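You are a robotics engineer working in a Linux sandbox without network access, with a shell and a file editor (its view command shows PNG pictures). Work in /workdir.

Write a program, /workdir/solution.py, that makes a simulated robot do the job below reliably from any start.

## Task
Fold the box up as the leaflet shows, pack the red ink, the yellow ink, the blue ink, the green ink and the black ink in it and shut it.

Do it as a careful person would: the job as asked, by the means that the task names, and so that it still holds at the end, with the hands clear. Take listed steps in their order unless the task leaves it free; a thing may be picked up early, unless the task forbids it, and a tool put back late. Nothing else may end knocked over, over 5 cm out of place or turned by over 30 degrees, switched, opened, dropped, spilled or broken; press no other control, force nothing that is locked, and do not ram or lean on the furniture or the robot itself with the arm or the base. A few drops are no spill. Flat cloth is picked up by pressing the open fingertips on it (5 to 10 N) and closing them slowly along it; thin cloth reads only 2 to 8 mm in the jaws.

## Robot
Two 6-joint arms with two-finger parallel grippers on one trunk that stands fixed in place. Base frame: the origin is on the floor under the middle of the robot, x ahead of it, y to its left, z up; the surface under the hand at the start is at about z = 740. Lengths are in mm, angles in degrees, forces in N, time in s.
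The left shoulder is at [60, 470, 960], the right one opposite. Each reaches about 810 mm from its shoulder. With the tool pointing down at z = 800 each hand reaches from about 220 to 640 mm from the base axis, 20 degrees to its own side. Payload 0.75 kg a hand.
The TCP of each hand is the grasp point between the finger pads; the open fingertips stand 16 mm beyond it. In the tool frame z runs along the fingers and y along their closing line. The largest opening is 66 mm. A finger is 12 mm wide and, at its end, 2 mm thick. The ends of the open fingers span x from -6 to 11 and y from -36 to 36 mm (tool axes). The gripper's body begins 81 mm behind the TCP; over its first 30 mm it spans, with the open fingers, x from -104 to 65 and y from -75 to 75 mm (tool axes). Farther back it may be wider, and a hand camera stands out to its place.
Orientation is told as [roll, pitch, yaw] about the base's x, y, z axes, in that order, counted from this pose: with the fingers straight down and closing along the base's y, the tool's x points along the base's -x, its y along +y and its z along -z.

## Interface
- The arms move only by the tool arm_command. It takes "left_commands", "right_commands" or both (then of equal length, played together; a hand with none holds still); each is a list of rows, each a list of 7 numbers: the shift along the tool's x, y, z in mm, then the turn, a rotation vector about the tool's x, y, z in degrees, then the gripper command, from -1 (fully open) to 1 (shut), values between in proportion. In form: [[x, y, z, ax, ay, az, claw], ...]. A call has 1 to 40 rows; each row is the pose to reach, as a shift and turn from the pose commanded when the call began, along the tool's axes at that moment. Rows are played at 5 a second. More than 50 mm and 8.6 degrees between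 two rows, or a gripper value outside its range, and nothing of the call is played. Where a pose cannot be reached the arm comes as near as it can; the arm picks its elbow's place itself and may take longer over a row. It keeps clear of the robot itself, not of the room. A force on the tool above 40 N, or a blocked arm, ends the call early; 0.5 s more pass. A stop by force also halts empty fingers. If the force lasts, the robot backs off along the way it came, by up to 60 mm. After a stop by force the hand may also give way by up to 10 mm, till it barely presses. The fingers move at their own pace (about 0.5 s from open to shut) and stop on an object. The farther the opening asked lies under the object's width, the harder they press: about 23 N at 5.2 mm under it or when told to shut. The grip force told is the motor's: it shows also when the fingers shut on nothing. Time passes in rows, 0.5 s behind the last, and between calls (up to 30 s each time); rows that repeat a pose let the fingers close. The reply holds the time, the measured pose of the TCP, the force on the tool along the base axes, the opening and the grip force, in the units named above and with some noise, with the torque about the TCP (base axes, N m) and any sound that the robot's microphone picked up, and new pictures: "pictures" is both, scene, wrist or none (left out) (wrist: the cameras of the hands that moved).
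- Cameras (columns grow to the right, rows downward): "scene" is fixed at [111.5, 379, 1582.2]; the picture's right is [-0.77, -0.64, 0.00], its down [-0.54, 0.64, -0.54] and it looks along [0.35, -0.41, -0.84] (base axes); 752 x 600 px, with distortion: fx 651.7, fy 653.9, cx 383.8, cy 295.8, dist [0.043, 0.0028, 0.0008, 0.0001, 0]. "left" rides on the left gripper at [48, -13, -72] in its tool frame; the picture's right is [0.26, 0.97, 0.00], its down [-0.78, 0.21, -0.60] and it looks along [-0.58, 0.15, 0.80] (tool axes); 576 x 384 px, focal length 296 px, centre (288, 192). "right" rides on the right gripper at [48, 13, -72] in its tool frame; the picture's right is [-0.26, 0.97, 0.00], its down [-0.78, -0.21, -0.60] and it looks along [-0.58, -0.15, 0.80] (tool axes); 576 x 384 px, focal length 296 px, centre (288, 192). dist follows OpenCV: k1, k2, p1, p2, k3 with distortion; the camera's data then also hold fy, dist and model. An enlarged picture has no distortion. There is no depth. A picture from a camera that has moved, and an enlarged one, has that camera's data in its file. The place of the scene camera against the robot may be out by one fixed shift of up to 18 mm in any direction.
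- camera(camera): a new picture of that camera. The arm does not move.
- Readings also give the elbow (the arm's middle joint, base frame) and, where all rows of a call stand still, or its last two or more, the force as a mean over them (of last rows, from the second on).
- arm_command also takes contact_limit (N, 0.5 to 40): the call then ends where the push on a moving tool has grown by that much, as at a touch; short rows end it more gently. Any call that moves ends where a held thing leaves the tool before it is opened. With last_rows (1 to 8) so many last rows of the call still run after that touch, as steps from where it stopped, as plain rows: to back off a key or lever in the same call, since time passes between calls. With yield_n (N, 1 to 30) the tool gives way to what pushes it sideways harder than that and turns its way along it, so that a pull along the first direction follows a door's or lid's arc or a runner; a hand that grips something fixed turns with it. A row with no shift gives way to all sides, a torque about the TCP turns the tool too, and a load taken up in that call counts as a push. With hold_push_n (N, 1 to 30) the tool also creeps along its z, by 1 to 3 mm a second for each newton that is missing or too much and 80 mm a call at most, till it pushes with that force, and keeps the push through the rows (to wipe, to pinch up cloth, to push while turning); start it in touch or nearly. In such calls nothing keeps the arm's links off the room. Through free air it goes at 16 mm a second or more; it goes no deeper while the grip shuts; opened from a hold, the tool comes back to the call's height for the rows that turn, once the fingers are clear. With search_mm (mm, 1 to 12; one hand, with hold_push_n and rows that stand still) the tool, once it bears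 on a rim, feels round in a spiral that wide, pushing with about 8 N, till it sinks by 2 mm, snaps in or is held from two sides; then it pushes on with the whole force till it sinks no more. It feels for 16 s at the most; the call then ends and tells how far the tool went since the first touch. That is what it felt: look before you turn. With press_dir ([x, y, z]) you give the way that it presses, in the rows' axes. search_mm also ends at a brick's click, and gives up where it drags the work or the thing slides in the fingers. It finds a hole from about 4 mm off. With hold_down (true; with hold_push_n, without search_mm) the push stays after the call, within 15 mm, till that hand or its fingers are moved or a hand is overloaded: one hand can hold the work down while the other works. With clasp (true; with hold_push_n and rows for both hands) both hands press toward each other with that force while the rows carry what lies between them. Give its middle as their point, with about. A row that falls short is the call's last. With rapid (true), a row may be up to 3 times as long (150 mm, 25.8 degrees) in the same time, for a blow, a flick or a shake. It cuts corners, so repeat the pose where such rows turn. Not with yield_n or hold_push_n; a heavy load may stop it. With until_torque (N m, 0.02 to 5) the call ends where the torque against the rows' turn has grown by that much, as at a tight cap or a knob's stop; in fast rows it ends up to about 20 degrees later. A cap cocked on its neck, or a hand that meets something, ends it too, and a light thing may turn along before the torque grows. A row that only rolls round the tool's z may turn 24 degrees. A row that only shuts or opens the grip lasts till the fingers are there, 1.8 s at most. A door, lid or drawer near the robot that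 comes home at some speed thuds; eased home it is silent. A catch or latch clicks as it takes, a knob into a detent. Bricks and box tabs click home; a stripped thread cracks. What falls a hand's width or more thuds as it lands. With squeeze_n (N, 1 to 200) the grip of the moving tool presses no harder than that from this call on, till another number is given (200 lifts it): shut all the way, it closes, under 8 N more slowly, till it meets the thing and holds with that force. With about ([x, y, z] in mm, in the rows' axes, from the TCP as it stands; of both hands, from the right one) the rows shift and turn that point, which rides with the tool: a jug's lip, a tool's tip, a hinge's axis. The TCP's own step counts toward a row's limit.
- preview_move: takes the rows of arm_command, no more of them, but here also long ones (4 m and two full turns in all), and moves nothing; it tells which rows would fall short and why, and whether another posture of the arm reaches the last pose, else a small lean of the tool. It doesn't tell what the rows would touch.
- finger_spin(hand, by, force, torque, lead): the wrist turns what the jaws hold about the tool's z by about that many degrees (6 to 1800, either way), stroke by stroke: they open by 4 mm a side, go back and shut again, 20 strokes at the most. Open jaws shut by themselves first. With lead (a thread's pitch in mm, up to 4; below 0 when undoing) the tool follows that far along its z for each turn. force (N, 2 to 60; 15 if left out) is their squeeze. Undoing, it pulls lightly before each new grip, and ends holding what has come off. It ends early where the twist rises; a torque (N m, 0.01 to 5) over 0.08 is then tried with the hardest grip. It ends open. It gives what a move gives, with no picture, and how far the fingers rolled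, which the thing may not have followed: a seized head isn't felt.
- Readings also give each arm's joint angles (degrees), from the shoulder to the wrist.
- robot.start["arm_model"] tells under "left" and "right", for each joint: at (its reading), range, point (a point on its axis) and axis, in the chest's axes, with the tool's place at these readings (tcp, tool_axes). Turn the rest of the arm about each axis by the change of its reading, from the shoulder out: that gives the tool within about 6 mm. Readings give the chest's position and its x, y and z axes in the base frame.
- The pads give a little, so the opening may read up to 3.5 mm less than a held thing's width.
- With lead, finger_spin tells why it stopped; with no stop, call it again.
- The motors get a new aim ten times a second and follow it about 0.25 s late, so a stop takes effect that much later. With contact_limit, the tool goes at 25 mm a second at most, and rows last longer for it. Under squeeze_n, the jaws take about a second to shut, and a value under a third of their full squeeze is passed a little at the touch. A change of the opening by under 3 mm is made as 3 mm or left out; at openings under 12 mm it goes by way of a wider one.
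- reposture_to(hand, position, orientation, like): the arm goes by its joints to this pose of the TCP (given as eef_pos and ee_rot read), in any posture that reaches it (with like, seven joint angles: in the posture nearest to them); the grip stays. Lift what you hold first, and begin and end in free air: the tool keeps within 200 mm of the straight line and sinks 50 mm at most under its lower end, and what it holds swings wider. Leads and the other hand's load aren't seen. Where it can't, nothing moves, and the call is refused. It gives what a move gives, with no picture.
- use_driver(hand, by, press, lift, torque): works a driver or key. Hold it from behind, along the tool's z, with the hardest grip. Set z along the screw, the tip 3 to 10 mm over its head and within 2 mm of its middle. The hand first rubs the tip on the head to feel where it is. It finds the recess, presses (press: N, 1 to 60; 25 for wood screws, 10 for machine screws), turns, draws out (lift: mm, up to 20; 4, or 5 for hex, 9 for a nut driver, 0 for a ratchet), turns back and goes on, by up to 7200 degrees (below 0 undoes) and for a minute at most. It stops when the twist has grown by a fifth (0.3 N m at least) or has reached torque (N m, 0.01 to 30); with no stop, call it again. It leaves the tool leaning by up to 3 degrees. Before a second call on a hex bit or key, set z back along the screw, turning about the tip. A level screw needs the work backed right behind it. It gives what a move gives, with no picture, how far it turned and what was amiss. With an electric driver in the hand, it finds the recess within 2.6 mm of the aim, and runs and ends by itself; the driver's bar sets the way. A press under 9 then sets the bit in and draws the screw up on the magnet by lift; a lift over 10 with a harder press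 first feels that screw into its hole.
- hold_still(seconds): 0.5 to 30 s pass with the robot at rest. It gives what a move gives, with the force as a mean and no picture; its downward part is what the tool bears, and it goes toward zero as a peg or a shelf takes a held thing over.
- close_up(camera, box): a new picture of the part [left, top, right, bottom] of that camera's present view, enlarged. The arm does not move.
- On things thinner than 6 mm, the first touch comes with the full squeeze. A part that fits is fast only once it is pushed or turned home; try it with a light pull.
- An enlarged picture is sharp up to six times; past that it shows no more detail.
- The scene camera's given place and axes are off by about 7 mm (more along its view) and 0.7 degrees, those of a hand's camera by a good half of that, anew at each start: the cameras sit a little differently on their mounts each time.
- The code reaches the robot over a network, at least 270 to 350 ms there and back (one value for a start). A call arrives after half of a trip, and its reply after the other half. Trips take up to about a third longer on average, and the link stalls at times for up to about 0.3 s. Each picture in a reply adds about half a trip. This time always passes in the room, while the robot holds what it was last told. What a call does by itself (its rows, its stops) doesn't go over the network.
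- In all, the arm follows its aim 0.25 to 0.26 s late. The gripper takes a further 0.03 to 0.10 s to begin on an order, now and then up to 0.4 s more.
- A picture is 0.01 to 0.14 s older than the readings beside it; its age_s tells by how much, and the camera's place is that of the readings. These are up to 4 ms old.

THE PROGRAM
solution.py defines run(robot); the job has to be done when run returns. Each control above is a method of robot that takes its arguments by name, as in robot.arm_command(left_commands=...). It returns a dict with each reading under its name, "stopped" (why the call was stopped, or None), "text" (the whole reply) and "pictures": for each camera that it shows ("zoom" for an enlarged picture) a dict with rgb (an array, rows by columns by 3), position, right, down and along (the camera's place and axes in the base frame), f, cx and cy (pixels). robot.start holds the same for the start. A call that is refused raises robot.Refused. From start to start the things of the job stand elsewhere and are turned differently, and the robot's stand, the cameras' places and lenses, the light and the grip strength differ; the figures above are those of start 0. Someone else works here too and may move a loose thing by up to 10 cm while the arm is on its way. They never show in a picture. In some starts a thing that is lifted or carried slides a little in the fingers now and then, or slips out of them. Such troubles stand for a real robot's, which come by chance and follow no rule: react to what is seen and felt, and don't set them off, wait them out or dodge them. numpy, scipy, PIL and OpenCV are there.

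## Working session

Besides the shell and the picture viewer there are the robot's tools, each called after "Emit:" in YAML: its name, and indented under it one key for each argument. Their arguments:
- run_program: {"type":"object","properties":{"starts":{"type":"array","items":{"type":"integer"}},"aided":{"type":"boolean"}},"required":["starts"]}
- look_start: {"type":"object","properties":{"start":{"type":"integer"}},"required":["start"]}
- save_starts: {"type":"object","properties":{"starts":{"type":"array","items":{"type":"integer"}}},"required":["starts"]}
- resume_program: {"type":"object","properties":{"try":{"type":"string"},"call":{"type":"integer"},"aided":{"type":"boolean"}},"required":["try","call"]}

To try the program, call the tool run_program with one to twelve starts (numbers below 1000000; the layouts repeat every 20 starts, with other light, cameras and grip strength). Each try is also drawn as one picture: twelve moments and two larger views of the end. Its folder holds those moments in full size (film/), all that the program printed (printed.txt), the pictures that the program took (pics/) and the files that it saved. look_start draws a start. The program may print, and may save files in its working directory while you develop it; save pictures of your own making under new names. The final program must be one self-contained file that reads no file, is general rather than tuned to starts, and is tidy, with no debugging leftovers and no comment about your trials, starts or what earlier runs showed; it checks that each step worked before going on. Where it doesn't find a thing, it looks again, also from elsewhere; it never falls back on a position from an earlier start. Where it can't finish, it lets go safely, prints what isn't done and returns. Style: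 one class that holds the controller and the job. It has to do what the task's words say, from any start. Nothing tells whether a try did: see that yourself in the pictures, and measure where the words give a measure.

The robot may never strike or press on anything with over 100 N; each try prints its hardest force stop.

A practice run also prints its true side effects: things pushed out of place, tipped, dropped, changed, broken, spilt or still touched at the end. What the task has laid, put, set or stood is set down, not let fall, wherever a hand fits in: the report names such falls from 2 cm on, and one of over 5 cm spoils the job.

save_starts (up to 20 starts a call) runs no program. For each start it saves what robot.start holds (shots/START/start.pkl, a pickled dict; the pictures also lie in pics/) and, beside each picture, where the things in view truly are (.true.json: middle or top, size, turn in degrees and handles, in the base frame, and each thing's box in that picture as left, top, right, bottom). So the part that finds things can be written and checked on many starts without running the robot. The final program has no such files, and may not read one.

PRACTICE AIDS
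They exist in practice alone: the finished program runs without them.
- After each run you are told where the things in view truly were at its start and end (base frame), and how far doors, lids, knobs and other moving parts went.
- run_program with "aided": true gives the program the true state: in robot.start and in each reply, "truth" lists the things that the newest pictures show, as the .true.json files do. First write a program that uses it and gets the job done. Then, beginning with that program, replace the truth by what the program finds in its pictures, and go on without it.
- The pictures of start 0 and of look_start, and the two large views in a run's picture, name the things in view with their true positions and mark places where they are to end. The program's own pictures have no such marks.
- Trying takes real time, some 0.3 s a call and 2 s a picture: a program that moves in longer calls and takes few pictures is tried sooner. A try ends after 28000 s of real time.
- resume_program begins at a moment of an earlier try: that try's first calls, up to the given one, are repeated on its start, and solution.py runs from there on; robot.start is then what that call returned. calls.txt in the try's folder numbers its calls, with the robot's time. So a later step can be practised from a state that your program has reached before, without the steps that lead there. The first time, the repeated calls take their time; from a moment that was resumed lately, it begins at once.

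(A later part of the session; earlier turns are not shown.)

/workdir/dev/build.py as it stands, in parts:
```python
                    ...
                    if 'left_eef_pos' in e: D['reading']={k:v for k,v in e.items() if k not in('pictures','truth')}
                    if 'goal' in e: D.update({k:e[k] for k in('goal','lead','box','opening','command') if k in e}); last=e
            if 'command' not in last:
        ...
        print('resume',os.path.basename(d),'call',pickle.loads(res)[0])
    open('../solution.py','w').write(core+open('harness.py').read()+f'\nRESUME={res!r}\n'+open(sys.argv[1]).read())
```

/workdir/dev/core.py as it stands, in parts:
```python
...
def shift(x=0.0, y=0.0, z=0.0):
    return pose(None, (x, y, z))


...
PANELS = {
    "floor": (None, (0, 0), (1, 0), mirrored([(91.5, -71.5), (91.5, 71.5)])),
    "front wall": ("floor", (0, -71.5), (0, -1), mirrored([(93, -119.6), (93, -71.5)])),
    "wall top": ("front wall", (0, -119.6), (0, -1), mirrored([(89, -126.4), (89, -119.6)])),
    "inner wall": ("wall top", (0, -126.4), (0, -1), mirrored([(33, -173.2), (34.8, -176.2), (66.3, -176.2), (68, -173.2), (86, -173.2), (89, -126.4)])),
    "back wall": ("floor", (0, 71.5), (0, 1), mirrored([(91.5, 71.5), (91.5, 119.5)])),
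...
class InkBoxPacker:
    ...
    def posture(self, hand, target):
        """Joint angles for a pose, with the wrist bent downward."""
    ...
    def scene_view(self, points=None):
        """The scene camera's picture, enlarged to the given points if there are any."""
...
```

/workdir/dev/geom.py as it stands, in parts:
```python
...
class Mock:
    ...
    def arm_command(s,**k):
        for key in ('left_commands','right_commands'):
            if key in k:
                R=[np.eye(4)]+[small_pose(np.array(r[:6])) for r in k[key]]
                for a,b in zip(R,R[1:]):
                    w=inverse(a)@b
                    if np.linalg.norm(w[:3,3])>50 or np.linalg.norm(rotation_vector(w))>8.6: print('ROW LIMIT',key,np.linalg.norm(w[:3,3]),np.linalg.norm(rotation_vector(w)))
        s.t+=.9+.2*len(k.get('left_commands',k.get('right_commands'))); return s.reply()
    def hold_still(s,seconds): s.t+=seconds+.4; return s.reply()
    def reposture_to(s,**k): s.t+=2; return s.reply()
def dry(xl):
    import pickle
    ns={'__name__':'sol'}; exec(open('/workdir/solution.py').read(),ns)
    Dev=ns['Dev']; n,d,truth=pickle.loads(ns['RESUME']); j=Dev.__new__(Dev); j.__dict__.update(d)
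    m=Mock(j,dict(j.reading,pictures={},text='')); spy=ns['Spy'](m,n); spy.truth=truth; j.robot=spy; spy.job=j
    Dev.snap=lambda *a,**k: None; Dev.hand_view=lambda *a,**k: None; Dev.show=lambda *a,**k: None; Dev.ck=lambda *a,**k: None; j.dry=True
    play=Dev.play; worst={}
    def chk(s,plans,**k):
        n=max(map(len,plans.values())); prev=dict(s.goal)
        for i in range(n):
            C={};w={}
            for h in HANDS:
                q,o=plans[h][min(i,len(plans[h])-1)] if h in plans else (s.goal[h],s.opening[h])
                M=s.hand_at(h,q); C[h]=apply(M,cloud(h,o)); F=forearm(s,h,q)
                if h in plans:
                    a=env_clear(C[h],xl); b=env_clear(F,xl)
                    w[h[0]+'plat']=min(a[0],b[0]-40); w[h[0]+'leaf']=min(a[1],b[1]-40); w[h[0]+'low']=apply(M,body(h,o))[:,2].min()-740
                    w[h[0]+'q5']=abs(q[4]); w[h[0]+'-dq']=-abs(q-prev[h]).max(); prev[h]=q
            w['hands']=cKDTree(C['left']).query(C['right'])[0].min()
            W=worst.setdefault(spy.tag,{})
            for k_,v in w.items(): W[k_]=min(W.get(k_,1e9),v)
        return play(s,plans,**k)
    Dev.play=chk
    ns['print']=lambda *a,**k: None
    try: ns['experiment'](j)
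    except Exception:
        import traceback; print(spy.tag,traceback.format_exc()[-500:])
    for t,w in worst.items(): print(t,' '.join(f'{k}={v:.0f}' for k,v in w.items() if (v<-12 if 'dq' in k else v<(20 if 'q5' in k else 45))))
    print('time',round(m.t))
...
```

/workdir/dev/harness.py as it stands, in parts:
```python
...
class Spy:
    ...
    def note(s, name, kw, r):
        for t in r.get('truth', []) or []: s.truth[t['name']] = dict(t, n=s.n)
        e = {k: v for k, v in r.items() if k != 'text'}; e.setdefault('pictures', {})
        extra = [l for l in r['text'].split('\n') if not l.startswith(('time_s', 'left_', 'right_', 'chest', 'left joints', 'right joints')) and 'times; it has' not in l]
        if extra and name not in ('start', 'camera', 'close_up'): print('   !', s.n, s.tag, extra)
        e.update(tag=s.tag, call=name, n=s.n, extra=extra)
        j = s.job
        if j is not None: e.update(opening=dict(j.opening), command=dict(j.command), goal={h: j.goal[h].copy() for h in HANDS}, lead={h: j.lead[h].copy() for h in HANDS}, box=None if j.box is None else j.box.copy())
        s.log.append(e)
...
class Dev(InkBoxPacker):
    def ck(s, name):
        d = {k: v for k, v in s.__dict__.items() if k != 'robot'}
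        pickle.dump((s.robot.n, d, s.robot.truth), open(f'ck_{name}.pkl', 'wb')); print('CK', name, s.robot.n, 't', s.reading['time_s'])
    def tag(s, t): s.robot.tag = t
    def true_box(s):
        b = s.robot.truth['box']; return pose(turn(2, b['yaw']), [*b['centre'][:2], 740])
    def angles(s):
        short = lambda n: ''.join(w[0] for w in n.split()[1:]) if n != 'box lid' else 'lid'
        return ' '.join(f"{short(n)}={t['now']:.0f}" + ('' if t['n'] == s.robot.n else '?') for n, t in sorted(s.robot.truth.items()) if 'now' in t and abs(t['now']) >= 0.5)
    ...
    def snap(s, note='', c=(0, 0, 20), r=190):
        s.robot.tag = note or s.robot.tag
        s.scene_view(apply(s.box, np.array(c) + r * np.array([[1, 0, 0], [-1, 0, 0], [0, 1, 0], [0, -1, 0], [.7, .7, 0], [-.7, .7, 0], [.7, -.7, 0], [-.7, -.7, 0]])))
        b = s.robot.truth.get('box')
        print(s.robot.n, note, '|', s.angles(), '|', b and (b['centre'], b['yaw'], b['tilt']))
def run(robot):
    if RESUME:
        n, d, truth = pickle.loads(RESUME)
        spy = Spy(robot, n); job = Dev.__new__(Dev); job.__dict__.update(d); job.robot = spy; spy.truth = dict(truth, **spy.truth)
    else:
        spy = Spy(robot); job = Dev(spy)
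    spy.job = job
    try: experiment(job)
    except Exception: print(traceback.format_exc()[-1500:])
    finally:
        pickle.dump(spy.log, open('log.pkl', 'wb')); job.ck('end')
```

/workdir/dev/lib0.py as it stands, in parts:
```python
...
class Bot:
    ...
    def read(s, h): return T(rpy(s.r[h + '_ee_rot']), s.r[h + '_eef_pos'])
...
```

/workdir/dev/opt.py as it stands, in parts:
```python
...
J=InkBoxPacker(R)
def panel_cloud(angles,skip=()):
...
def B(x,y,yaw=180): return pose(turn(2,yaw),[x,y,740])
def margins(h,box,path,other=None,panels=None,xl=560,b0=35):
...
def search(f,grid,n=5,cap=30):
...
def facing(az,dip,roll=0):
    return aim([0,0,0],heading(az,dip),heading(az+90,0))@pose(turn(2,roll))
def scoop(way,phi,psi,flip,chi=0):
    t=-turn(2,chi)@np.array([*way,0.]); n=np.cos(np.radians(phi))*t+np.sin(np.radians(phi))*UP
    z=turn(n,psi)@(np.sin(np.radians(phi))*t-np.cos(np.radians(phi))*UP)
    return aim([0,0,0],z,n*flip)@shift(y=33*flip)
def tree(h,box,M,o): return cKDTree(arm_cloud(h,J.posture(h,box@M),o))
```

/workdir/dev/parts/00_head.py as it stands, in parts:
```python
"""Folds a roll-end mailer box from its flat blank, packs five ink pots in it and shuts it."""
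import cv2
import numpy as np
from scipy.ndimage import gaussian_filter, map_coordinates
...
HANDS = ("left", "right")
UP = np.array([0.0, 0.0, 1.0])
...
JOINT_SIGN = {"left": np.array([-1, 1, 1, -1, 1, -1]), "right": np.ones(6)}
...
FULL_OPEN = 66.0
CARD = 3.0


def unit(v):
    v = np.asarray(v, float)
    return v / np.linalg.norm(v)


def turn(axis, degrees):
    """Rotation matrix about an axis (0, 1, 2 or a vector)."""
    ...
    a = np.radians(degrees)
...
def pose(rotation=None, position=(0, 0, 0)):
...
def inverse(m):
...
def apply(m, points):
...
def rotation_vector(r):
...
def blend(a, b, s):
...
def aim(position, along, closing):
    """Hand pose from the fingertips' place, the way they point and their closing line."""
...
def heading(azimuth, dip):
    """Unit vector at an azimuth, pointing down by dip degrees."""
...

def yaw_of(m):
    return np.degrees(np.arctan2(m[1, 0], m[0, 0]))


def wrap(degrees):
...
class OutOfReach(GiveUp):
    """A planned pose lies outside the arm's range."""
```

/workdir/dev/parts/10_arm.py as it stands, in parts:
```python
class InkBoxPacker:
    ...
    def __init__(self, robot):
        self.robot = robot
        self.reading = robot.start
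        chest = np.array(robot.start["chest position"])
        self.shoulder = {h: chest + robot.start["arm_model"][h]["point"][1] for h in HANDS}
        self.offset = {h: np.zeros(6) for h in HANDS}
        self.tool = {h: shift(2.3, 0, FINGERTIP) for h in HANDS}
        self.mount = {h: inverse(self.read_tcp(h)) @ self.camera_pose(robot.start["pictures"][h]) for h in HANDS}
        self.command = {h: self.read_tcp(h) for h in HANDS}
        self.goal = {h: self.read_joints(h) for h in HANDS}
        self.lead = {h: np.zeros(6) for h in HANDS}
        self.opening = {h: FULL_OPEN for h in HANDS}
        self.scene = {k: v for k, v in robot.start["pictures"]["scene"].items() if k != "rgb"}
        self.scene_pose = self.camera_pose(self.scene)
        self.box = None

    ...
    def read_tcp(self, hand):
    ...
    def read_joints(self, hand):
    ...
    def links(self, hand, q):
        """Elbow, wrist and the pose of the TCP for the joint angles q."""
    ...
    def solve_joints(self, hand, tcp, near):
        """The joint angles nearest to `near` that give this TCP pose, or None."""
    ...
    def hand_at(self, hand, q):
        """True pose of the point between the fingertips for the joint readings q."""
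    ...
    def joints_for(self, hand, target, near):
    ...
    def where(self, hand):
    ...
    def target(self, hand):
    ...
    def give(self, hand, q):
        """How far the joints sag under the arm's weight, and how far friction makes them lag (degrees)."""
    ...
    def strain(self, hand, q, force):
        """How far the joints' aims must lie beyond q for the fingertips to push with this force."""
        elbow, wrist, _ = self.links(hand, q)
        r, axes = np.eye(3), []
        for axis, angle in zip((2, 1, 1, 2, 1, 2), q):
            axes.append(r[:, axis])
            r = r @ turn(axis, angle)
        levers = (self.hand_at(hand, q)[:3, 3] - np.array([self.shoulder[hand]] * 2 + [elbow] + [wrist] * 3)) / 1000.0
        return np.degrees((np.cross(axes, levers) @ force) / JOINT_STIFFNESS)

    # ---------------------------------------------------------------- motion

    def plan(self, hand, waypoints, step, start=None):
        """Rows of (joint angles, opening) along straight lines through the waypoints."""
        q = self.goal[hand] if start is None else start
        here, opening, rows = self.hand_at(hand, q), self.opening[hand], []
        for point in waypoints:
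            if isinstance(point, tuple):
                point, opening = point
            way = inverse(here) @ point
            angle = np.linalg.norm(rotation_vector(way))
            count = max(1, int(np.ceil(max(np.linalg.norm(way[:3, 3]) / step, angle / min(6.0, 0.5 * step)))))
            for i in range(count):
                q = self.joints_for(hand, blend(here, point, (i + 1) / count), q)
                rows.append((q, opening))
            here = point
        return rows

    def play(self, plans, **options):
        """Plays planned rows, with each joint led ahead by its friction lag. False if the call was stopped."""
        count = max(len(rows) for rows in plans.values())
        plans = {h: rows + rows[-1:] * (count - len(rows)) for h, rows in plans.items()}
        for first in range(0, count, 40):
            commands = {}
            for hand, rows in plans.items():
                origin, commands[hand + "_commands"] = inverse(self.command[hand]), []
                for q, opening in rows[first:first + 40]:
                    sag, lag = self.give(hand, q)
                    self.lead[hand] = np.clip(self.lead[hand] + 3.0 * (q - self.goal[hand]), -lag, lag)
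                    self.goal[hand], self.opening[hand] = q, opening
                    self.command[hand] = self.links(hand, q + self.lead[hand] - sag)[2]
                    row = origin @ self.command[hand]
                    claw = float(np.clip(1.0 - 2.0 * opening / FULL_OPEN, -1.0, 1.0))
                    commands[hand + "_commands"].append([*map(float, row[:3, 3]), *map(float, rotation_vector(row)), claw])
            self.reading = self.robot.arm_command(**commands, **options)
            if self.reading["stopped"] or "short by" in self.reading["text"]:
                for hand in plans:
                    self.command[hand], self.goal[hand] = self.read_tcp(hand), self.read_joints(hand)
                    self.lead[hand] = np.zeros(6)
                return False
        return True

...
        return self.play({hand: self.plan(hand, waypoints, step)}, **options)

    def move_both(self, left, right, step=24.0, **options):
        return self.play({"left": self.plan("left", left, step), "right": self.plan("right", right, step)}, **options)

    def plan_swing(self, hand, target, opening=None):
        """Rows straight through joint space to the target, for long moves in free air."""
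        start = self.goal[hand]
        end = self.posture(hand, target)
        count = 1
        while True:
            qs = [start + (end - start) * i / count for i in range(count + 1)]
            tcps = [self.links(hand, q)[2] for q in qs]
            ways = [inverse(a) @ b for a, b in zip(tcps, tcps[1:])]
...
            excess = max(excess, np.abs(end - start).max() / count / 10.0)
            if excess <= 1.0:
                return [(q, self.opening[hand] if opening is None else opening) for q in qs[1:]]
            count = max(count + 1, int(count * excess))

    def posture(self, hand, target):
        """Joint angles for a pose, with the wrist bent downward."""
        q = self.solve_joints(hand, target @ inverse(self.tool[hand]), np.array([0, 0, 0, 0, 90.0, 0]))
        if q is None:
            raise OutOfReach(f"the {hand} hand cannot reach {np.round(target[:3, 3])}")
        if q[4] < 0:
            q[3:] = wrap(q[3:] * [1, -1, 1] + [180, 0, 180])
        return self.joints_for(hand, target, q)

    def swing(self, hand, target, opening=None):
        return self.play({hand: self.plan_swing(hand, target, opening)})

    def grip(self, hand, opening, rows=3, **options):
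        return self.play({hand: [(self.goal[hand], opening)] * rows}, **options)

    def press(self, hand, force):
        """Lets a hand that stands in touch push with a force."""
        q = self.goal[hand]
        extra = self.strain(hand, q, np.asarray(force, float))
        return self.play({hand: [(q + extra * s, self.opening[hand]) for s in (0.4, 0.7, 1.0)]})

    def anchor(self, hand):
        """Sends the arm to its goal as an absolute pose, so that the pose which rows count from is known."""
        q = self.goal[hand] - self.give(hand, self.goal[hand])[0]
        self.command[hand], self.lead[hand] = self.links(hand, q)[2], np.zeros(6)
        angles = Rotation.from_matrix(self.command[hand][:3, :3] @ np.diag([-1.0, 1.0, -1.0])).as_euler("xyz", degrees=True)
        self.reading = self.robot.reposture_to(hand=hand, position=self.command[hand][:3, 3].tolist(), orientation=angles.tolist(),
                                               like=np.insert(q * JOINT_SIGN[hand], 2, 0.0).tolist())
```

```bash
cd /workdir/dev; cat > o1.py <<'E'
from opt import *
Y=(-170,-120)
print('left holder floor')
def f(az,dip,y):
    for y0 in Y:
        for x0 in(360,425): yield margins('left',B(x0,y0),[(shift(15,y,3)@facing(az,dip),44)])
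search(f,[(80,90,100,110,120),(45,50,55,60),(-50,)],3)
for s,x0 in((-1,360),(1,425)):
  for phi in (12,20):
    print('side',s,'phi',phi)
    T={y0:tree('left',B(x0,y0),shift(15,-50,3)@facing(100,52),44) for y0 in Y}
    def f(phi,psi,flip,y):
        for y0 in T:
            yield margins('right',B(x0,y0),[(shift(s*x,y,z)@scoop((s,0),phi,psi,flip),66) for x,z in((152,4),(152,60),(125,5),(91,36),(62,22))],T[y0])
    search(f,[(phi,),range(-30,31,15),(1,-1),(30,)],3)
print('front scoop')
T={y0:tree('right',B(360,y0),shift(0,40,3)@facing(280,58),66) for y0 in Y}
def f(phi,psi,flip,x):
    for y0 in T: yield margins('left',B(360,y0),[(shift(x,y,z)@scoop((0,-1),phi,psi,flip),66) for y,z in((-190,4),(-160,5),(-130,50),(-85,70))],T[y0])
search(f,[(15,25,35),(-15,0,15),(1,-1),(0,)],4)
print('roll')
for y0,x0 in((-130,340),(-100,340)):
  T=tree('right',B(x0,y0),shift(0,40,3)@facing(280,55),66)
  def f(psi,flip):
    yield margins('left',B(x0,y0),[(shift(0,y,z)@scoop((0,-1),phi,psi,flip),o) for y,z,phi,o in((-110,15,40,66),(-73,30,30,60),(-73,25,10,35),(-90,20,0,12))],T)
  search(f,[(-30,-20,-10,0,10,20,30),(1,-1)],2)
E
python3 o1.py
```

```text
left holder floor
   (100, 55, -50) reach=18 q5=20 low=32
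   (120, 60, -50) reach=15 q5=22 low=41
   (90, 45, -50) reach=19 q5=26 low=14
side -1 phi 12
   (12, 0, -1, 30) roll=45 leaf=26 hand=36
   (12, -15, -1, 30) leaf=24
   (12, -30, 1, 30) leaf=21 hand=39
side -1 phi 20
   (20, 0, -1, 30) reach=16 q5=32 leaf=12 hand=38
   (20, -15, 1, 30) leaf=11 hand=37
   (20, -15, -1, 30) leaf=11
side 1 phi 12
   (12, 30, 1, 30) q5=8 plat=28 hand=44 low=42
   (12, 0, 1, 30) q5=29 roll=8 plat=28 hand=4
   (12, 30, -1, 30) q5=8 roll=1 plat=28 hand=25 low=43
side 1 phi 20
   (20, 30, 1, 30) q5=-2 roll=12 plat=12 hand=43 low=42
   (20, -15, -1, 30) plat=12 hand=-3
   (20, 0, -1, 30) q5=27 plat=12 hand=-3
front scoop
   (35, -15, -1, 0) reach=34 hand=36 low=43
   (35, 0, -1, 0) q5=30 hand=38
   (25, 0, -1, 0) q5=36 hand=27
   (15, 15, 1, 0) reach=39 q5=27 plat=41 hand=16
roll
   (30, 1) reach=35 q5=12 plat=0 hand=7 low=39
   (10, -1) reach=7 q5=7 hand=-2
   (30, 1) q5=14 roll=39 plat=0 hand=7 low=39
   (0, -1) reach=26 q5=28 hand=-1
```

```bash
cd /workdir/dev; cat > o1.py <<'E'
from opt import *
Y=(-170,-120)
print('left holder floor')
def f(az,dip,roll):
    for y0 in Y:
        for x0 in(360,425): yield margins('left',B(x0,y0),[(shift(15,-48,3)@facing(az,dip,roll),0)])
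search(f,[(90,100,110),(45,50,55),(-90,90)],4)
for roll in(-90,90):
 for s,x0 in((-1,360),(1,425)):
    print('roll',roll,'side',s)
    T={y0:tree('left',B(x0,y0),shift(15,-48,3)@facing(100,52,roll),0) for y0 in Y}
    def f(phi,psi,flip,y):
        for y0 in T:
            yield margins('right',B(x0,y0),[(shift(s*x,y,z)@scoop((s,0),phi,psi,flip),66) for x,z in((152,4),(152,60),(125,5),(91,36),(62,22))],T[y0])
    search(f,[(15,),(-15,-8,0,8),(1,-1),(30,)],2)
Ang={'near side':80,'far side':80,**{n:90 for n in PANELS if n.endswith(' ear')}}
PC=cKDTree(panel_cloud(Ang,skip=['floor']))
print('right holder')
def f(az,dip,roll):
    for y0 in (-170,-90): yield margins('right',B(350,y0),[(shift(0,30,3)@facing(az,dip,roll),0)],None,PC)
search(f,[(255,270,285),(45,50,55),(-90,90)],4)
for roll in(-90,90):
  print('front scoop, roll',roll)
  T={y0:tree('right',B(360,y0),shift(0,30,3)@facing(272,48,roll),0) for y0 in Y}
  def f(phi,psi,flip,x):
    for y0 in T: yield margins('left',B(360,y0),[(shift(x,y,z)@scoop((0,-1),phi,psi,flip),66) for y,z in((-190,4),(-160,5),(-130,50),(-85,70))],T[y0])
  search(f,[(25,),(-15,0,15),(1,-1),(0,)],2)
  for y0,x0 in((-120,340),(-90,340)):
    T=tree('right',B(x0,y0),shift(0,30,3)@facing(272,48,roll),0)
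    def f(psi,flip):
      yield margins('left',B(x0,y0),[(shift(0,y,z)@scoop((0,-1),phi,psi,flip),o) for y,z,phi,o in((-110,15,40,66),(-73,30,30,60),(-73-16,25,10,35),(-73-27,20,0,12))],T)
    search(f,[(-20,-10,0,10,20),(1,-1)],2)
E
python3 o1.py
```

```text
left holder floor
   (100, 55, 90) reach=19 q5=19 roll=28 plat=41 low=36
   (100, 55, -90) reach=17 q5=20 low=36
   (90, 45, -90) reach=17 q5=27 low=16
   (100, 50, -90) reach=25 q5=14 low=26
roll -90 side -1
   (15, 0, -1, 30) reach=37 leaf=21
   (15, 0, 1, 30) reach=34 q5=44 leaf=21 hand=24
roll -90 side 1
   (15, 8, 1, 30) q5=10 roll=4 plat=22 hand=19
   (15, 8, -1, 30) q5=11 plat=22 hand=2
roll 90 side -1
   (15, 0, -1, 30) reach=37 leaf=21
   (15, 0, 1, 30) reach=34 q5=44 leaf=21 hand=27
roll 90 side 1
   (15, 8, 1, 30) q5=10 roll=4 plat=22 hand=18
   (15, 8, -1, 30) q5=11 plat=22 hand=2
right holder
   (270, 55, 90) q5=30 box=32 low=36
   (270, 50, 90) q5=35 box=33 low=26
   (270, 50, -90) q5=35 roll=35 box=33 low=26
   (270, 55, -90) q5=29 roll=22 box=32 low=36
front scoop, roll -90
   (25, 0, -1, 0) q5=36
   (25, 0, 1, 0) q5=35 roll=14
   (0, -1) reach=11 q5=28 hand=26
   (10, -1) reach=36 q5=7 hand=26
   (0, -1) q5=28 hand=26
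   (-10, -1) reach=21 hand=25
front scoop, roll 90
   (25, 0, -1, 0) q5=36
   (25, 0, 1, 0) q5=35 roll=14
   (0, -1) reach=11 q5=28 hand=25
   (10, -1) reach=36 q5=7 hand=26
   (0, -1) q5=28 hand=25
   (-10, -1) reach=21 hand=26
```

```bash
cd /workdir/dev; cat > o1.py <<'E'
from opt import *
Y=(-170,-120)
s,x0=1,425
T={y0:tree('left',B(x0,y0),shift(15,-50,3)@facing(100,52,90),0) for y0 in Y}
def f(phi,psi,flip,y,chi):
    for y0 in T:
        yield margins('right',B(x0,y0),[(shift(s*x,y,z)@scoop((s,0),phi,psi,flip,chi),66) for x,z in((152,4),(152,60),(125,5),(91,36),(62,22))],T[y0])
search(f,[(15,),(-8,0),(1,-1),(30,55),(-20,-10,0,10,20)],5)
for M in (scoop((1,0),15,0,1,0),scoop((1,0),15,0,-1,0)): print(J.posture('right',B(425,-150)@shift(150,30,4)@M),J.posture('right',B(425,-150)@shift(62,30,22)@M))
print(J.posture('right',B(360,-150)@shift(-150,30,4)@scoop((-1,0),15,0,-1)),J.posture('right',B(360,-150)@shift(-150,30,4)@scoop((-1,0),15,0,1)))
print('wings')
Ang={'near side':90,'far side':90,'front wall':90,'wall top':90,'inner wall':90,**{n:90 for n in PANELS if n.endswith(' ear')}}
PC=cKDTree(panel_cloud(Ang,skip=['floor','lid','back wall','near wing','far wing','flap']))
def f(az,dip,roll):
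    for x0 in (370,415): yield margins('left',B(x0,20),[(shift(0,165,3)@facing(az,dip,roll),0)],None,PC)
search(f,[(95,105,115),(45,50,55),(-90,90)],3)
for s,x0 in((-1,370),(1,415)):
    T=tree('left',B(x0,20),shift(0,165,3)@facing(105,52,90),0)
    def f(phi,psi,flip,y,chi):
        yield margins('right',B(x0,20),[(shift(s*x,y,z)@scoop((s,0),phi,psi,flip,chi),66) for x,z in((140,4),(140,60),(115,5),(87,30),(58,12))],T)
    print(s); search(f,[(15,),(-30,-15,0,15,30),(1,-1),(215,),(-15,0,15)],3)
def f(phi,psi,flip,y,chi):
    yield margins('right',B(400,20),[(shift(y,x,z)@scoop((0,1),phi,psi,flip,chi),66) for x,z in((306,4),(306,60),(280,5),(253,30),(224,12))],tree('left',B(400,20),shift(0,165,3)@facing(105,52,90),0))
search(f,[(15,25,35),(-15,0,15),(1,-1),(0,),(0,)],3)
E
python3 o1.py
```

```text
   (15, 0, -1, 55, 20) q5=15 plat=19 hand=26
   (15, 0, 1, 55, 20) q5=15 roll=25 plat=20 hand=28
   (15, -8, 1, 55, 20) q5=29 roll=14 plat=15 hand=21
   (15, 0, 1, 55, 10) q5=19 roll=12 plat=20 hand=28
   (15, 0, 1, 30, 20) q5=19 roll=24 plat=20 hand=11
[ 56.  24. 122. -27.  28. 170.] [ 46.  28. 108. -19.  34. 151.]
[ 57.  25. 121. -27.  29. -10.] [ 46.  29. 107. -19.  35. -29.]
[ 31.  55.  59.   8.  79. 119.] [ 32.  56.  58.   8.  80. -61.]
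wings
   (115, 50, 90) reach=14 q5=18 plat=43 box=5 low=26
   (105, 50, 90) reach=8 q5=23 box=5 low=26
   (115, 50, -90) reach=13 q5=18 box=4 low=26
-1
   (15, -30, 1, 215, -15) leaf=31 hand=38
   (15, -30, -1, 215, -15) leaf=31 hand=37 low=42
   (15, -15, -1, 215, -15) leaf=26 hand=22Traceback (most recent call last):
  File "/workdir/dev/o1.py", line 18, in <module>
    T=tree('left',B(x0,20),shift(0,165,3)@facing(105,52,90),0)
  File "/workdir/dev/opt.py", line 49, in tree
    def tree(h,box,M,o): return cKDTree(arm_cloud(h,J.posture(h,box@M),o))
                                                    ~~~~~~~~~^^^^^^^^^
  File "/workdir/dev/core.py", line 327, in posture
    return self.joints_for(hand, target, q)
           ~~~~~~~~~~~~~~~^^^^^^^^^^^^^^^^^
  File "/workdir/dev/core.py", line 232, in joints_for
    raise OutOfReach(f"the {hand} hand cannot reach {np.round(target[:3, 3])}")
core.OutOfReach: the left hand cannot reach [ 415. -145.  743.]
```

```bash
cd /workdir/dev; python3 - <<'E'
s=open('parts/10_arm.py').read()
a=s.index("    # ---------------------------------------------------------------- motion")
s=s[:a]+'''    # ---------------------------------------------------------------- motion

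    def plan(self, hand, waypoints, step):
        """Rows of (joint angles, opening, force) along straight lines through the waypoints."""
        q, opening, force = self.goal[hand], self.opening[hand], self.force[hand]
        here, rows = self.hand_at(hand, q), []
        for point in waypoints:
            point = point if isinstance(point, Waypoint) else Waypoint(point)
            wider = 0.0 if point.opening is None else point.opening - opening
            harder = np.asarray(point.force, float) - force
            way = inverse(here) @ point.pose
            count = int(np.ceil(max(np.linalg.norm(way[:3, 3]) / step, np.linalg.norm(rotation_vector(way)) / min(5.5, 0.5 * step),
                                    np.linalg.norm(harder) / 6.0, 0.5)))
            for s in np.arange(1, count + 1) / count:
                q = self.joints_for(hand, blend(here, point.pose, s), q)
                rows.append((q, opening + s * wider, force + s * harder))
            here, (_, opening, force) = point.pose, rows[-1]
        return rows

    def plan_swing(self, hand, target, opening=None):
        """Rows straight through joint space to the target, for long moves in free air."""
        start, end, count = self.goal[hand], self.posture(hand, target), 1
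        while True:
            qs = [start + (end - start) * i / count for i in range(count + 1)]
            tcps = [self.links(hand, q)[2] for q in qs]
            ways = [inverse(a) @ b for a, b in zip(tcps, tcps[1:])]
            excess = max(max(np.linalg.norm(w[:3, 3]) / 28.0, np.linalg.norm(rotation_vector(w)) / 6.0) for w in ways)
            excess = max(excess, np.abs(end - start).max() / count / 10.0)
            if excess <= 1.0:
                return [(q, self.opening[hand] if opening is None else opening, np.zeros(3)) for q in qs[1:]]
            count = max(count + 1, int(count * excess))

    def posture(self, hand, target):
        """Joint angles for a pose, with the wrist bent downward."""
        q = self.solve_joints(hand, target @ inverse(self.tool[hand]), np.array([0, 0, 0, 0, 90.0, 0]))
        if q is None:
            raise OutOfReach(f"the {hand} hand cannot reach {np.round(target[:3, 3])}")
        if q[4] < 0:
            q[3:] = wrap(q[3:] * [1, -1, 1] + [180, 0, 180])
        return self.joints_for(hand, target, q)

    def play(self, plans, **options):
        """Plays planned rows, with each joint aimed ahead by its sag, lag and strain. False if the call was stopped."""
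        count = max(len(rows) for rows in plans.values())
        plans = {h: rows + rows[-1:] * (count - len(rows)) for h, rows in plans.items()}
        for first in range(0, count, 40):
            commands = {}
            for hand, rows in plans.items():
                origin, commands[hand + "_commands"] = inverse(self.command[hand]), []
                for q, opening, force in rows[first:first + 40]:
                    sag, lag = self.give(hand, q)
                    aimed = q + self.strain(hand, q, force)
                    change = aimed - self.goal[hand] - self.strain(hand, self.goal[hand], self.force[hand])
                    self.lead[hand] = np.clip(self.lead[hand] + 3.0 * change, -lag, lag)
                    self.goal[hand], self.opening[hand], self.force[hand] = q, opening, force
                    self.command[hand] = self.links(hand, aimed + self.lead[hand] - sag)[2]
                    row = origin @ self.command[hand]
                    claw = float(np.clip(1.0 - 2.0 * opening / FULL_OPEN, -1.0, 1.0))
                    commands[hand + "_commands"].append([*map(float, row[:3, 3]), *map(float, rotation_vector(row)), claw])
            self.reading = self.robot.arm_command(**commands, **options)
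            if self.reading["stopped"] or "short by" in self.reading["text"]:
                for hand in plans:
                    self.command[hand], self.goal[hand] = self.read_tcp(hand), self.read_joints(hand)
                    self.lead[hand], self.force[hand] = np.zeros(6), np.zeros(3)
                return False
        return True

    def move(self, hand, *waypoints, step=24.0, **options):
        return self.play({hand: self.plan(hand, waypoints, step)}, **options)

    def swing(self, hand, target, opening=None):
        return self.play({hand: self.plan_swing(hand, target, opening)})

    def grip(self, hand, opening, rows=3, **options):
        return self.play({hand: [(self.goal[hand], opening, self.force[hand])] * rows}, **options)

    def wait(self, seconds):
        self.reading = self.robot.hold_still(seconds=seconds)

    def anchor(self, hand):
        """Sends the arm to its goal as an absolute pose, so that the pose which rows count from is known."""
        q = self.goal[hand] - self.give(hand, self.goal[hand])[0]
        self.command[hand], self.lead[hand] = self.links(hand, q)[2], np.zeros(6)
        angles = Rotation.from_matrix(self.command[hand][:3, :3] @ np.diag([-1.0, 1.0, -1.0])).as_euler("xyz", degrees=True)
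        self.reading = self.robot.reposture_to(hand=hand, position=self.command[hand][:3, 3].tolist(), orientation=angles.tolist(),
                                               like=np.insert(q * JOINT_SIGN[hand], 2, 0.0).tolist())
'''
s=s.replace("""        self.opening = {h""","""        self.force = {h: np.zeros(3) for h in HANDS}
        self.opening = {h""")
open('parts/10_arm.py','w').write(s)
s=open('parts/00_head.py').read()
s=s.replace("import cv2\n","from collections import namedtuple\n\nimport cv2\n")
s=s.replace("CARD = 3.0\n","CARD = 3.0\n\n# A pose of the fingertips, with the opening to have there and the force to push with.\nWaypoint = namedtuple(\"Waypoint\", \"pose opening force\", defaults=(None, (0.0, 0.0, 0.0)))\n")
s=s.replace("def yaw_of(m):",'''def facing(azimuth, dip, roll=0.0):
    """Hand attitude with the fingers along a heading; without roll they close along a level line."""
    return aim([0, 0, 0], heading(azimuth, dip), heading(azimuth + 90, 0)) @ pose(turn(2, roll))


def scooping(way, lean, tilt, finger, twist=0.0):
    """Hand pose with one open fingertip at the origin, its inner face turned against `way` and up by `lean`."""
    inward = -turn(2, twist) @ [*way, 0.0]
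    face = turn(np.cross(inward, UP), lean) @ inward
    along = turn(face, tilt) @ turn(np.cross(inward, UP), lean) @ -UP
    return aim([0, 0, 0], along, face * finger) @ shift(y=finger * FULL_OPEN / 2)


def yaw_of(m):''')
open('parts/00_head.py','w').write(s)
s=open('harness.py').read()
s=s.replace("e.update(opening=dict(j.opening),","e.update(force=dict(j.force), angles=dict(getattr(j, 'angles', {})), opening=dict(j.opening),")
s=s.replace("job.robot = spy; spy.truth","job.robot = spy; job.__dict__.setdefault('force', {h: np.zeros(3) for h in HANDS}); job.__dict__.setdefault('angles', {}); spy.truth")
s=s.replace("def angles(s):","def ang(s):").replace("s.angles()","s.ang()")
open('harness.py','w').write(s)
s=open('build.py').read()
s=s.replace("('goal','lead','box','opening','command')","('goal','lead','box','opening','command','force','angles')")
open('build.py','w').write(s)
s=open('geom.py').read()
s=s.replace("q,o=plans[h][min(i,len(plans[h])-1)] if h","q,o=plans[h][min(i,len(plans[h])-1)][:2] if h")
s=s.replace("j.__dict__.update(d)\n","j.__dict__.update(d); j.__dict__.setdefault('force',{h:np.zeros(3) for h in HANDS}); j.__dict__.setdefault('angles',{})\n")
open('geom.py','w').write(s)
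E
cat > parts/60_fold.py <<'E'

    # ---------------------------------------------------------------- holding and sliding the box

    def at(self, local, opening=None, force=(0.0, 0.0, 0.0)):
        """A waypoint from a pose and a force in the box's frame."""
        return Waypoint(self.box @ local, opening, self.box[:3, :3] @ force)

    def rise(self, hand, height):
        """The waypoint straight above a hand, at this height over the table."""
        here = self.target(hand)
        return Waypoint(shift(z=max(0.0, self.box[2, 3] + height - here[2, 3])) @ here)

    def travel(self, hand, target, opening=None, height=120.0):
        """Takes a hand up, over and down to a pose."""
        if self.target(hand)[2, 3] < self.box[2, 3] + height - 10:
            self.move(hand, self.rise(hand, height))
        above = shift(z=max(0.0, self.box[2, 3] + height - target[2, 3])) @ target
        self.swing(hand, above, opening)
        if above[2, 3] > target[2, 3] + 1:
            self.move(hand, target)

    def hold(self, hand, spot, attitude, force=20.0):
        """Presses the shut fingertips on a flat part of the box."""
        self.travel(hand, self.box @ shift(*spot, 25) @ attitude, 0.0)
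        touch = shift(*spot, CARD + 2) @ attitude
        self.move(hand, self.at(touch), self.at(touch, force=(0, 0, -force)), step=8)

    def let_go(self, hand, height=120.0):
        self.move(hand, self.target(hand), self.rise(hand, 30), self.rise(hand, height))

    def slide(self, hands, goal):
        """Drags the box to a pose with the hands that hold it down."""
        start = {h: self.where(h)[:3, 3] for h in hands}
        spots = {h: apply(inverse(self.box), start[h]) for h in hands}
        force = {h: self.force[h] for h in hands}
        plans = {}
        for hand in hands:
            here = self.target(hand)
            places = [apply(blend(self.box, goal, s), spots[hand]) for s in np.linspace(0, 1, 9)]
            plans[hand] = [Waypoint(pose(here[:3, :3], [*b[:2], here[2, 3]]), None, force[hand] - 0.4 * force[hand][2] * unit(b - a))
                           for a, b in zip(places, places[1:])]
            plans[hand].append(Waypoint(plans[hand][-1].pose, None, force[hand]))
        self.play({h: self.plan(h, plans[h], 60.0) for h in hands})
        moved = np.mean([self.where(h)[:3, 3] - apply(goal, spots[h]) for h in hands], 0)
        self.box = shift(*moved[:2]) @ goal

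    # ---------------------------------------------------------------- folding

    def crease_frame(self, name, station):
        """A frame on a crease: x along the flat panel, z the way it rises; in the box's frame."""
        parent, point, way, _ = PANELS[name]
        origin = np.where(np.abs(way) > 0, point, station)
        return pose(np.column_stack([[*way, 0], np.cross(UP, [*way, 0]), UP]), [*origin, 0])

    def scoop(self, hand, name, station, width, attitude, top):
        """Pries a flat panel off the table with one finger, bends it past its place and lets the crease set."""
        frame = self.crease_frame(name, station)

        def point(x, z, push=0.0, lift=0.0):
            return self.at(shift(*apply(frame, [x, 0, z])) @ attitude, FULL_OPEN, frame[:3, :3] @ [-push, 0, lift])

        def arc(radius, angle, inward=0.0, onward=0.0):
            c, s = np.cos(np.radians(angle)), np.sin(np.radians(angle))
            return point(radius * c, low + radius * s, inward * c + onward * s, onward * c - inward * s)

        self.travel(hand, point(width + 14, 50).pose, FULL_OPEN)
        self.find_box()
        low = 1.0
        self.move(hand, point(width + 12, 12), point(width + 12, low, lift=-4), step=10)
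        self.trace(hand, "down", frame, attitude)
        self.move(hand, point(width - 2, low, 1, -3), point(width - 2, low, 7, -1), step=5)
        self.trace(hand, "in", frame, attitude)
        rise = np.degrees(np.array([4, 8, 12, 16, 20, 24, 28, 33]) / width)
        self.move(hand, *[arc(width - 2, a, 7, 1) for a in rise], point(width + 12, 40), step=12)
        self.trace(hand, "popped", frame, attitude)
        self.move(hand, point(width + 12, 12), point(width + 12, low, lift=-4), step=10)
        self.move(hand, point(width - 4, low, 1, -3), point(width - 5, low, 5, -1), step=5)
        self.trace(hand, "under", frame, attitude)
        if name == "front wall":
            path = [point(x, z, 4) for x, z in ((width - 9, 12), (width - 17, 25), (63, 39), (40, 42), (20, 40), (0, 38))]
            self.move(hand, *path[:3], step=6)
            self.trace(hand, "third", frame, attitude)
            self.move(hand, *path[3:], step=6)
            away = [point(45, 40), point(75, 70), point(75, 125)]
        else:
            radius = width - 15
            self.move(hand, *[arc(np.interp(a, [0, 50], [width - 6, radius]), a, np.interp(a, [30, 70], [5, 0]), 0.05 * a)
                              for a in np.linspace(7, top, int(top / 7))], step=12)
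            away = [arc(radius, a) for a in np.linspace(top, 90, 5)] + [point(25, radius + 4), point(30, 70)]
        self.trace(hand, "top", frame, attitude)
        self.wait(SETTING_TIME)
        self.trace(hand, "set", frame, attitude)
        self.move(hand, *away, step=14)
        self.trace(hand, "away", frame, attitude)

    def fold_ear(self, side, end, attitude):
        """Sweeps an ear round into the box with the right hand's shut fingers and lets the crease set."""
        def point(x, y, z=24.0):
            return self.at(shift(side * x, end * y, z) @ attitude, 0.0)

        def arc(angle, z=24.0):
            return point(96 - 46 * np.sin(np.radians(angle)), 68 + 46 * np.cos(np.radians(angle)), z)

        self.travel("right", point(126, 112, 70).pose, 0.0, 90)
        self.move("right", point(126, 112), *[arc(a) for a in range(0, 151, 10)], step=12)
        self.trace("right", "ear")
        self.wait(SETTING_TIME)
        self.move("right", *[arc(a) for a in range(135, 59, -15)], arc(55, 90), step=16)
        self.trace("right", "away")

    def roll_front(self):
        """Rolls the inner wall over the ears between the left hand's fingers and pinches its tabs home."""
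        def jaws(y, z, lean, opening, force=(0, 0, 0)):
            return self.at(shift(0, y, z) @ scooping((0, -1), lean, 0, -1) @ shift(y=(FULL_OPEN + opening) / 2), opening, force)

        self.travel("left", jaws(-135, 76, 45, 60).pose, 60.0)
        for w in [(-100, 76, 45, 60), (-75, 85, 45, 60), (-55, 83, 45, 58), (-41, 70, 42, 50), (-35, 54, 30, 44),
                  (-36, 42, 20, 38), (-42, 30, 11, 30), (-54, 21, 3, 18), (-64, 19, 0, 6)]:
            self.move("left", jaws(*w), step=6)
            self.trace("left", str(w))
        self.wait(2)
        self.move("left", jaws(-52, 19, 0, 32), jaws(-52, 90, 0, 32), step=12)
        self.trace("left", "open")
E
sed -i 's/^CARD = 3.0$/CARD = 3.0\nSETTING_TIME = 7.0/' parts/00_head.py
cat >> harness.py <<'E'
def _find_box(s, *a, **k):
    if getattr(s, 'dry', False): return
    s.wait(0.5)
    for h in HANDS: s.robot.camera(camera=h)
    s.scene_view(apply(s.box, [[x, y, z] for x in (-150, 150) for y in (-180, 260) for z in (0, 60)]))
    s.box = s.fix @ s.true_box()
def _trace(s, hand, note, frame=np.eye(4), attitude=np.eye(4)):
    if getattr(s, 'dry', False): return
    B = s.fix @ s.true_box(); W = inverse(frame) @ inverse(B) @ s.where(hand) @ inverse(attitude); d = inverse(s.box) @ B
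    print(s.robot.n, note, W[:3, 3].round().astype(int), 'F', ((B @ frame)[:3, :3].T @ s.reading[hand + '_force']).round().astype(int), s.ang(), 'd(%.0f %.0f %.0f)' % (d[0, 3], d[1, 3], yaw_of(d)),
          'op%.0f/%.0f' % (s.reading[hand + '_opening'], s.reading[hand + '_finger_force']) if 1 < s.opening[hand] < 65 else '')
Dev.trace = _trace
if not hasattr(InkBoxPacker, 'find_box'): Dev.find_box = _find_box
E
cat > x6.py <<'E'
def B(x, y, yaw=180): return pose(turn(2, yaw), [x, y, 740])
def experiment(s):
    s.fix = s.box @ inverse(s.true_box())
    for h in HANDS: s.anchor(h)
    s.tag('drag')
    s.hold('left', (0, -150), facing(95, 55, 90), 10); s.hold('right', (0, 70), facing(225, 70, 0), 10)
    s.slide(HANDS, B(360, -140)); s.trace('left', 'slid')
    s.let_go('right'); s.let_go('left'); s.find_box(); print(s.box[:3, 3], yaw_of(s.box))
    s.tag('far'); s.hold('left', (15, -50), facing(100, 53, 90))
    s.scoop('right', 'far side', 30, 48.3, scooping((-1, 0), 15, 0, -1), 134)
    s.ck('far')
    s.move('right', s.rise('right', 120)); s.find_box()
    s.tag('slide'); s.slide(['left'], B(425, -140)); s.trace('left', 'slid')
    s.tag('near'); s.scoop('right', 'near side', 52, 48.3, scooping((1, 0), 15, -4, -1, 20), 134)
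    s.move('right', s.rise('right', 120)); s.find_box()
    s.tag('slide2'); s.slide(['left'], B(365, -140)); s.trace('left', 'slid'); s.find_box()
    s.ck('sides')
E
python3 build.py x6.py 5 cal; python3 geom.py
```

```text
resume 005_start11 call 39
drag Traceback (most recent call last):
  File "/workdir/dev/geom.py", line 74, in dry
    try: ns['experiment'](j)
         ~~~~~~~~~~~~~~~~^^^
  File "<string>", line 706, in experiment
  File "<string>", line 537, in hold
  File "<string>", line 345, in move
  File "<string>", line 291, in plan
  File "<string>", line 252, in joints_for
sol.OutOfReach: the left hand cannot reach [337.  10. 752.]

drag lplat=33 lq5=14
time 13
```

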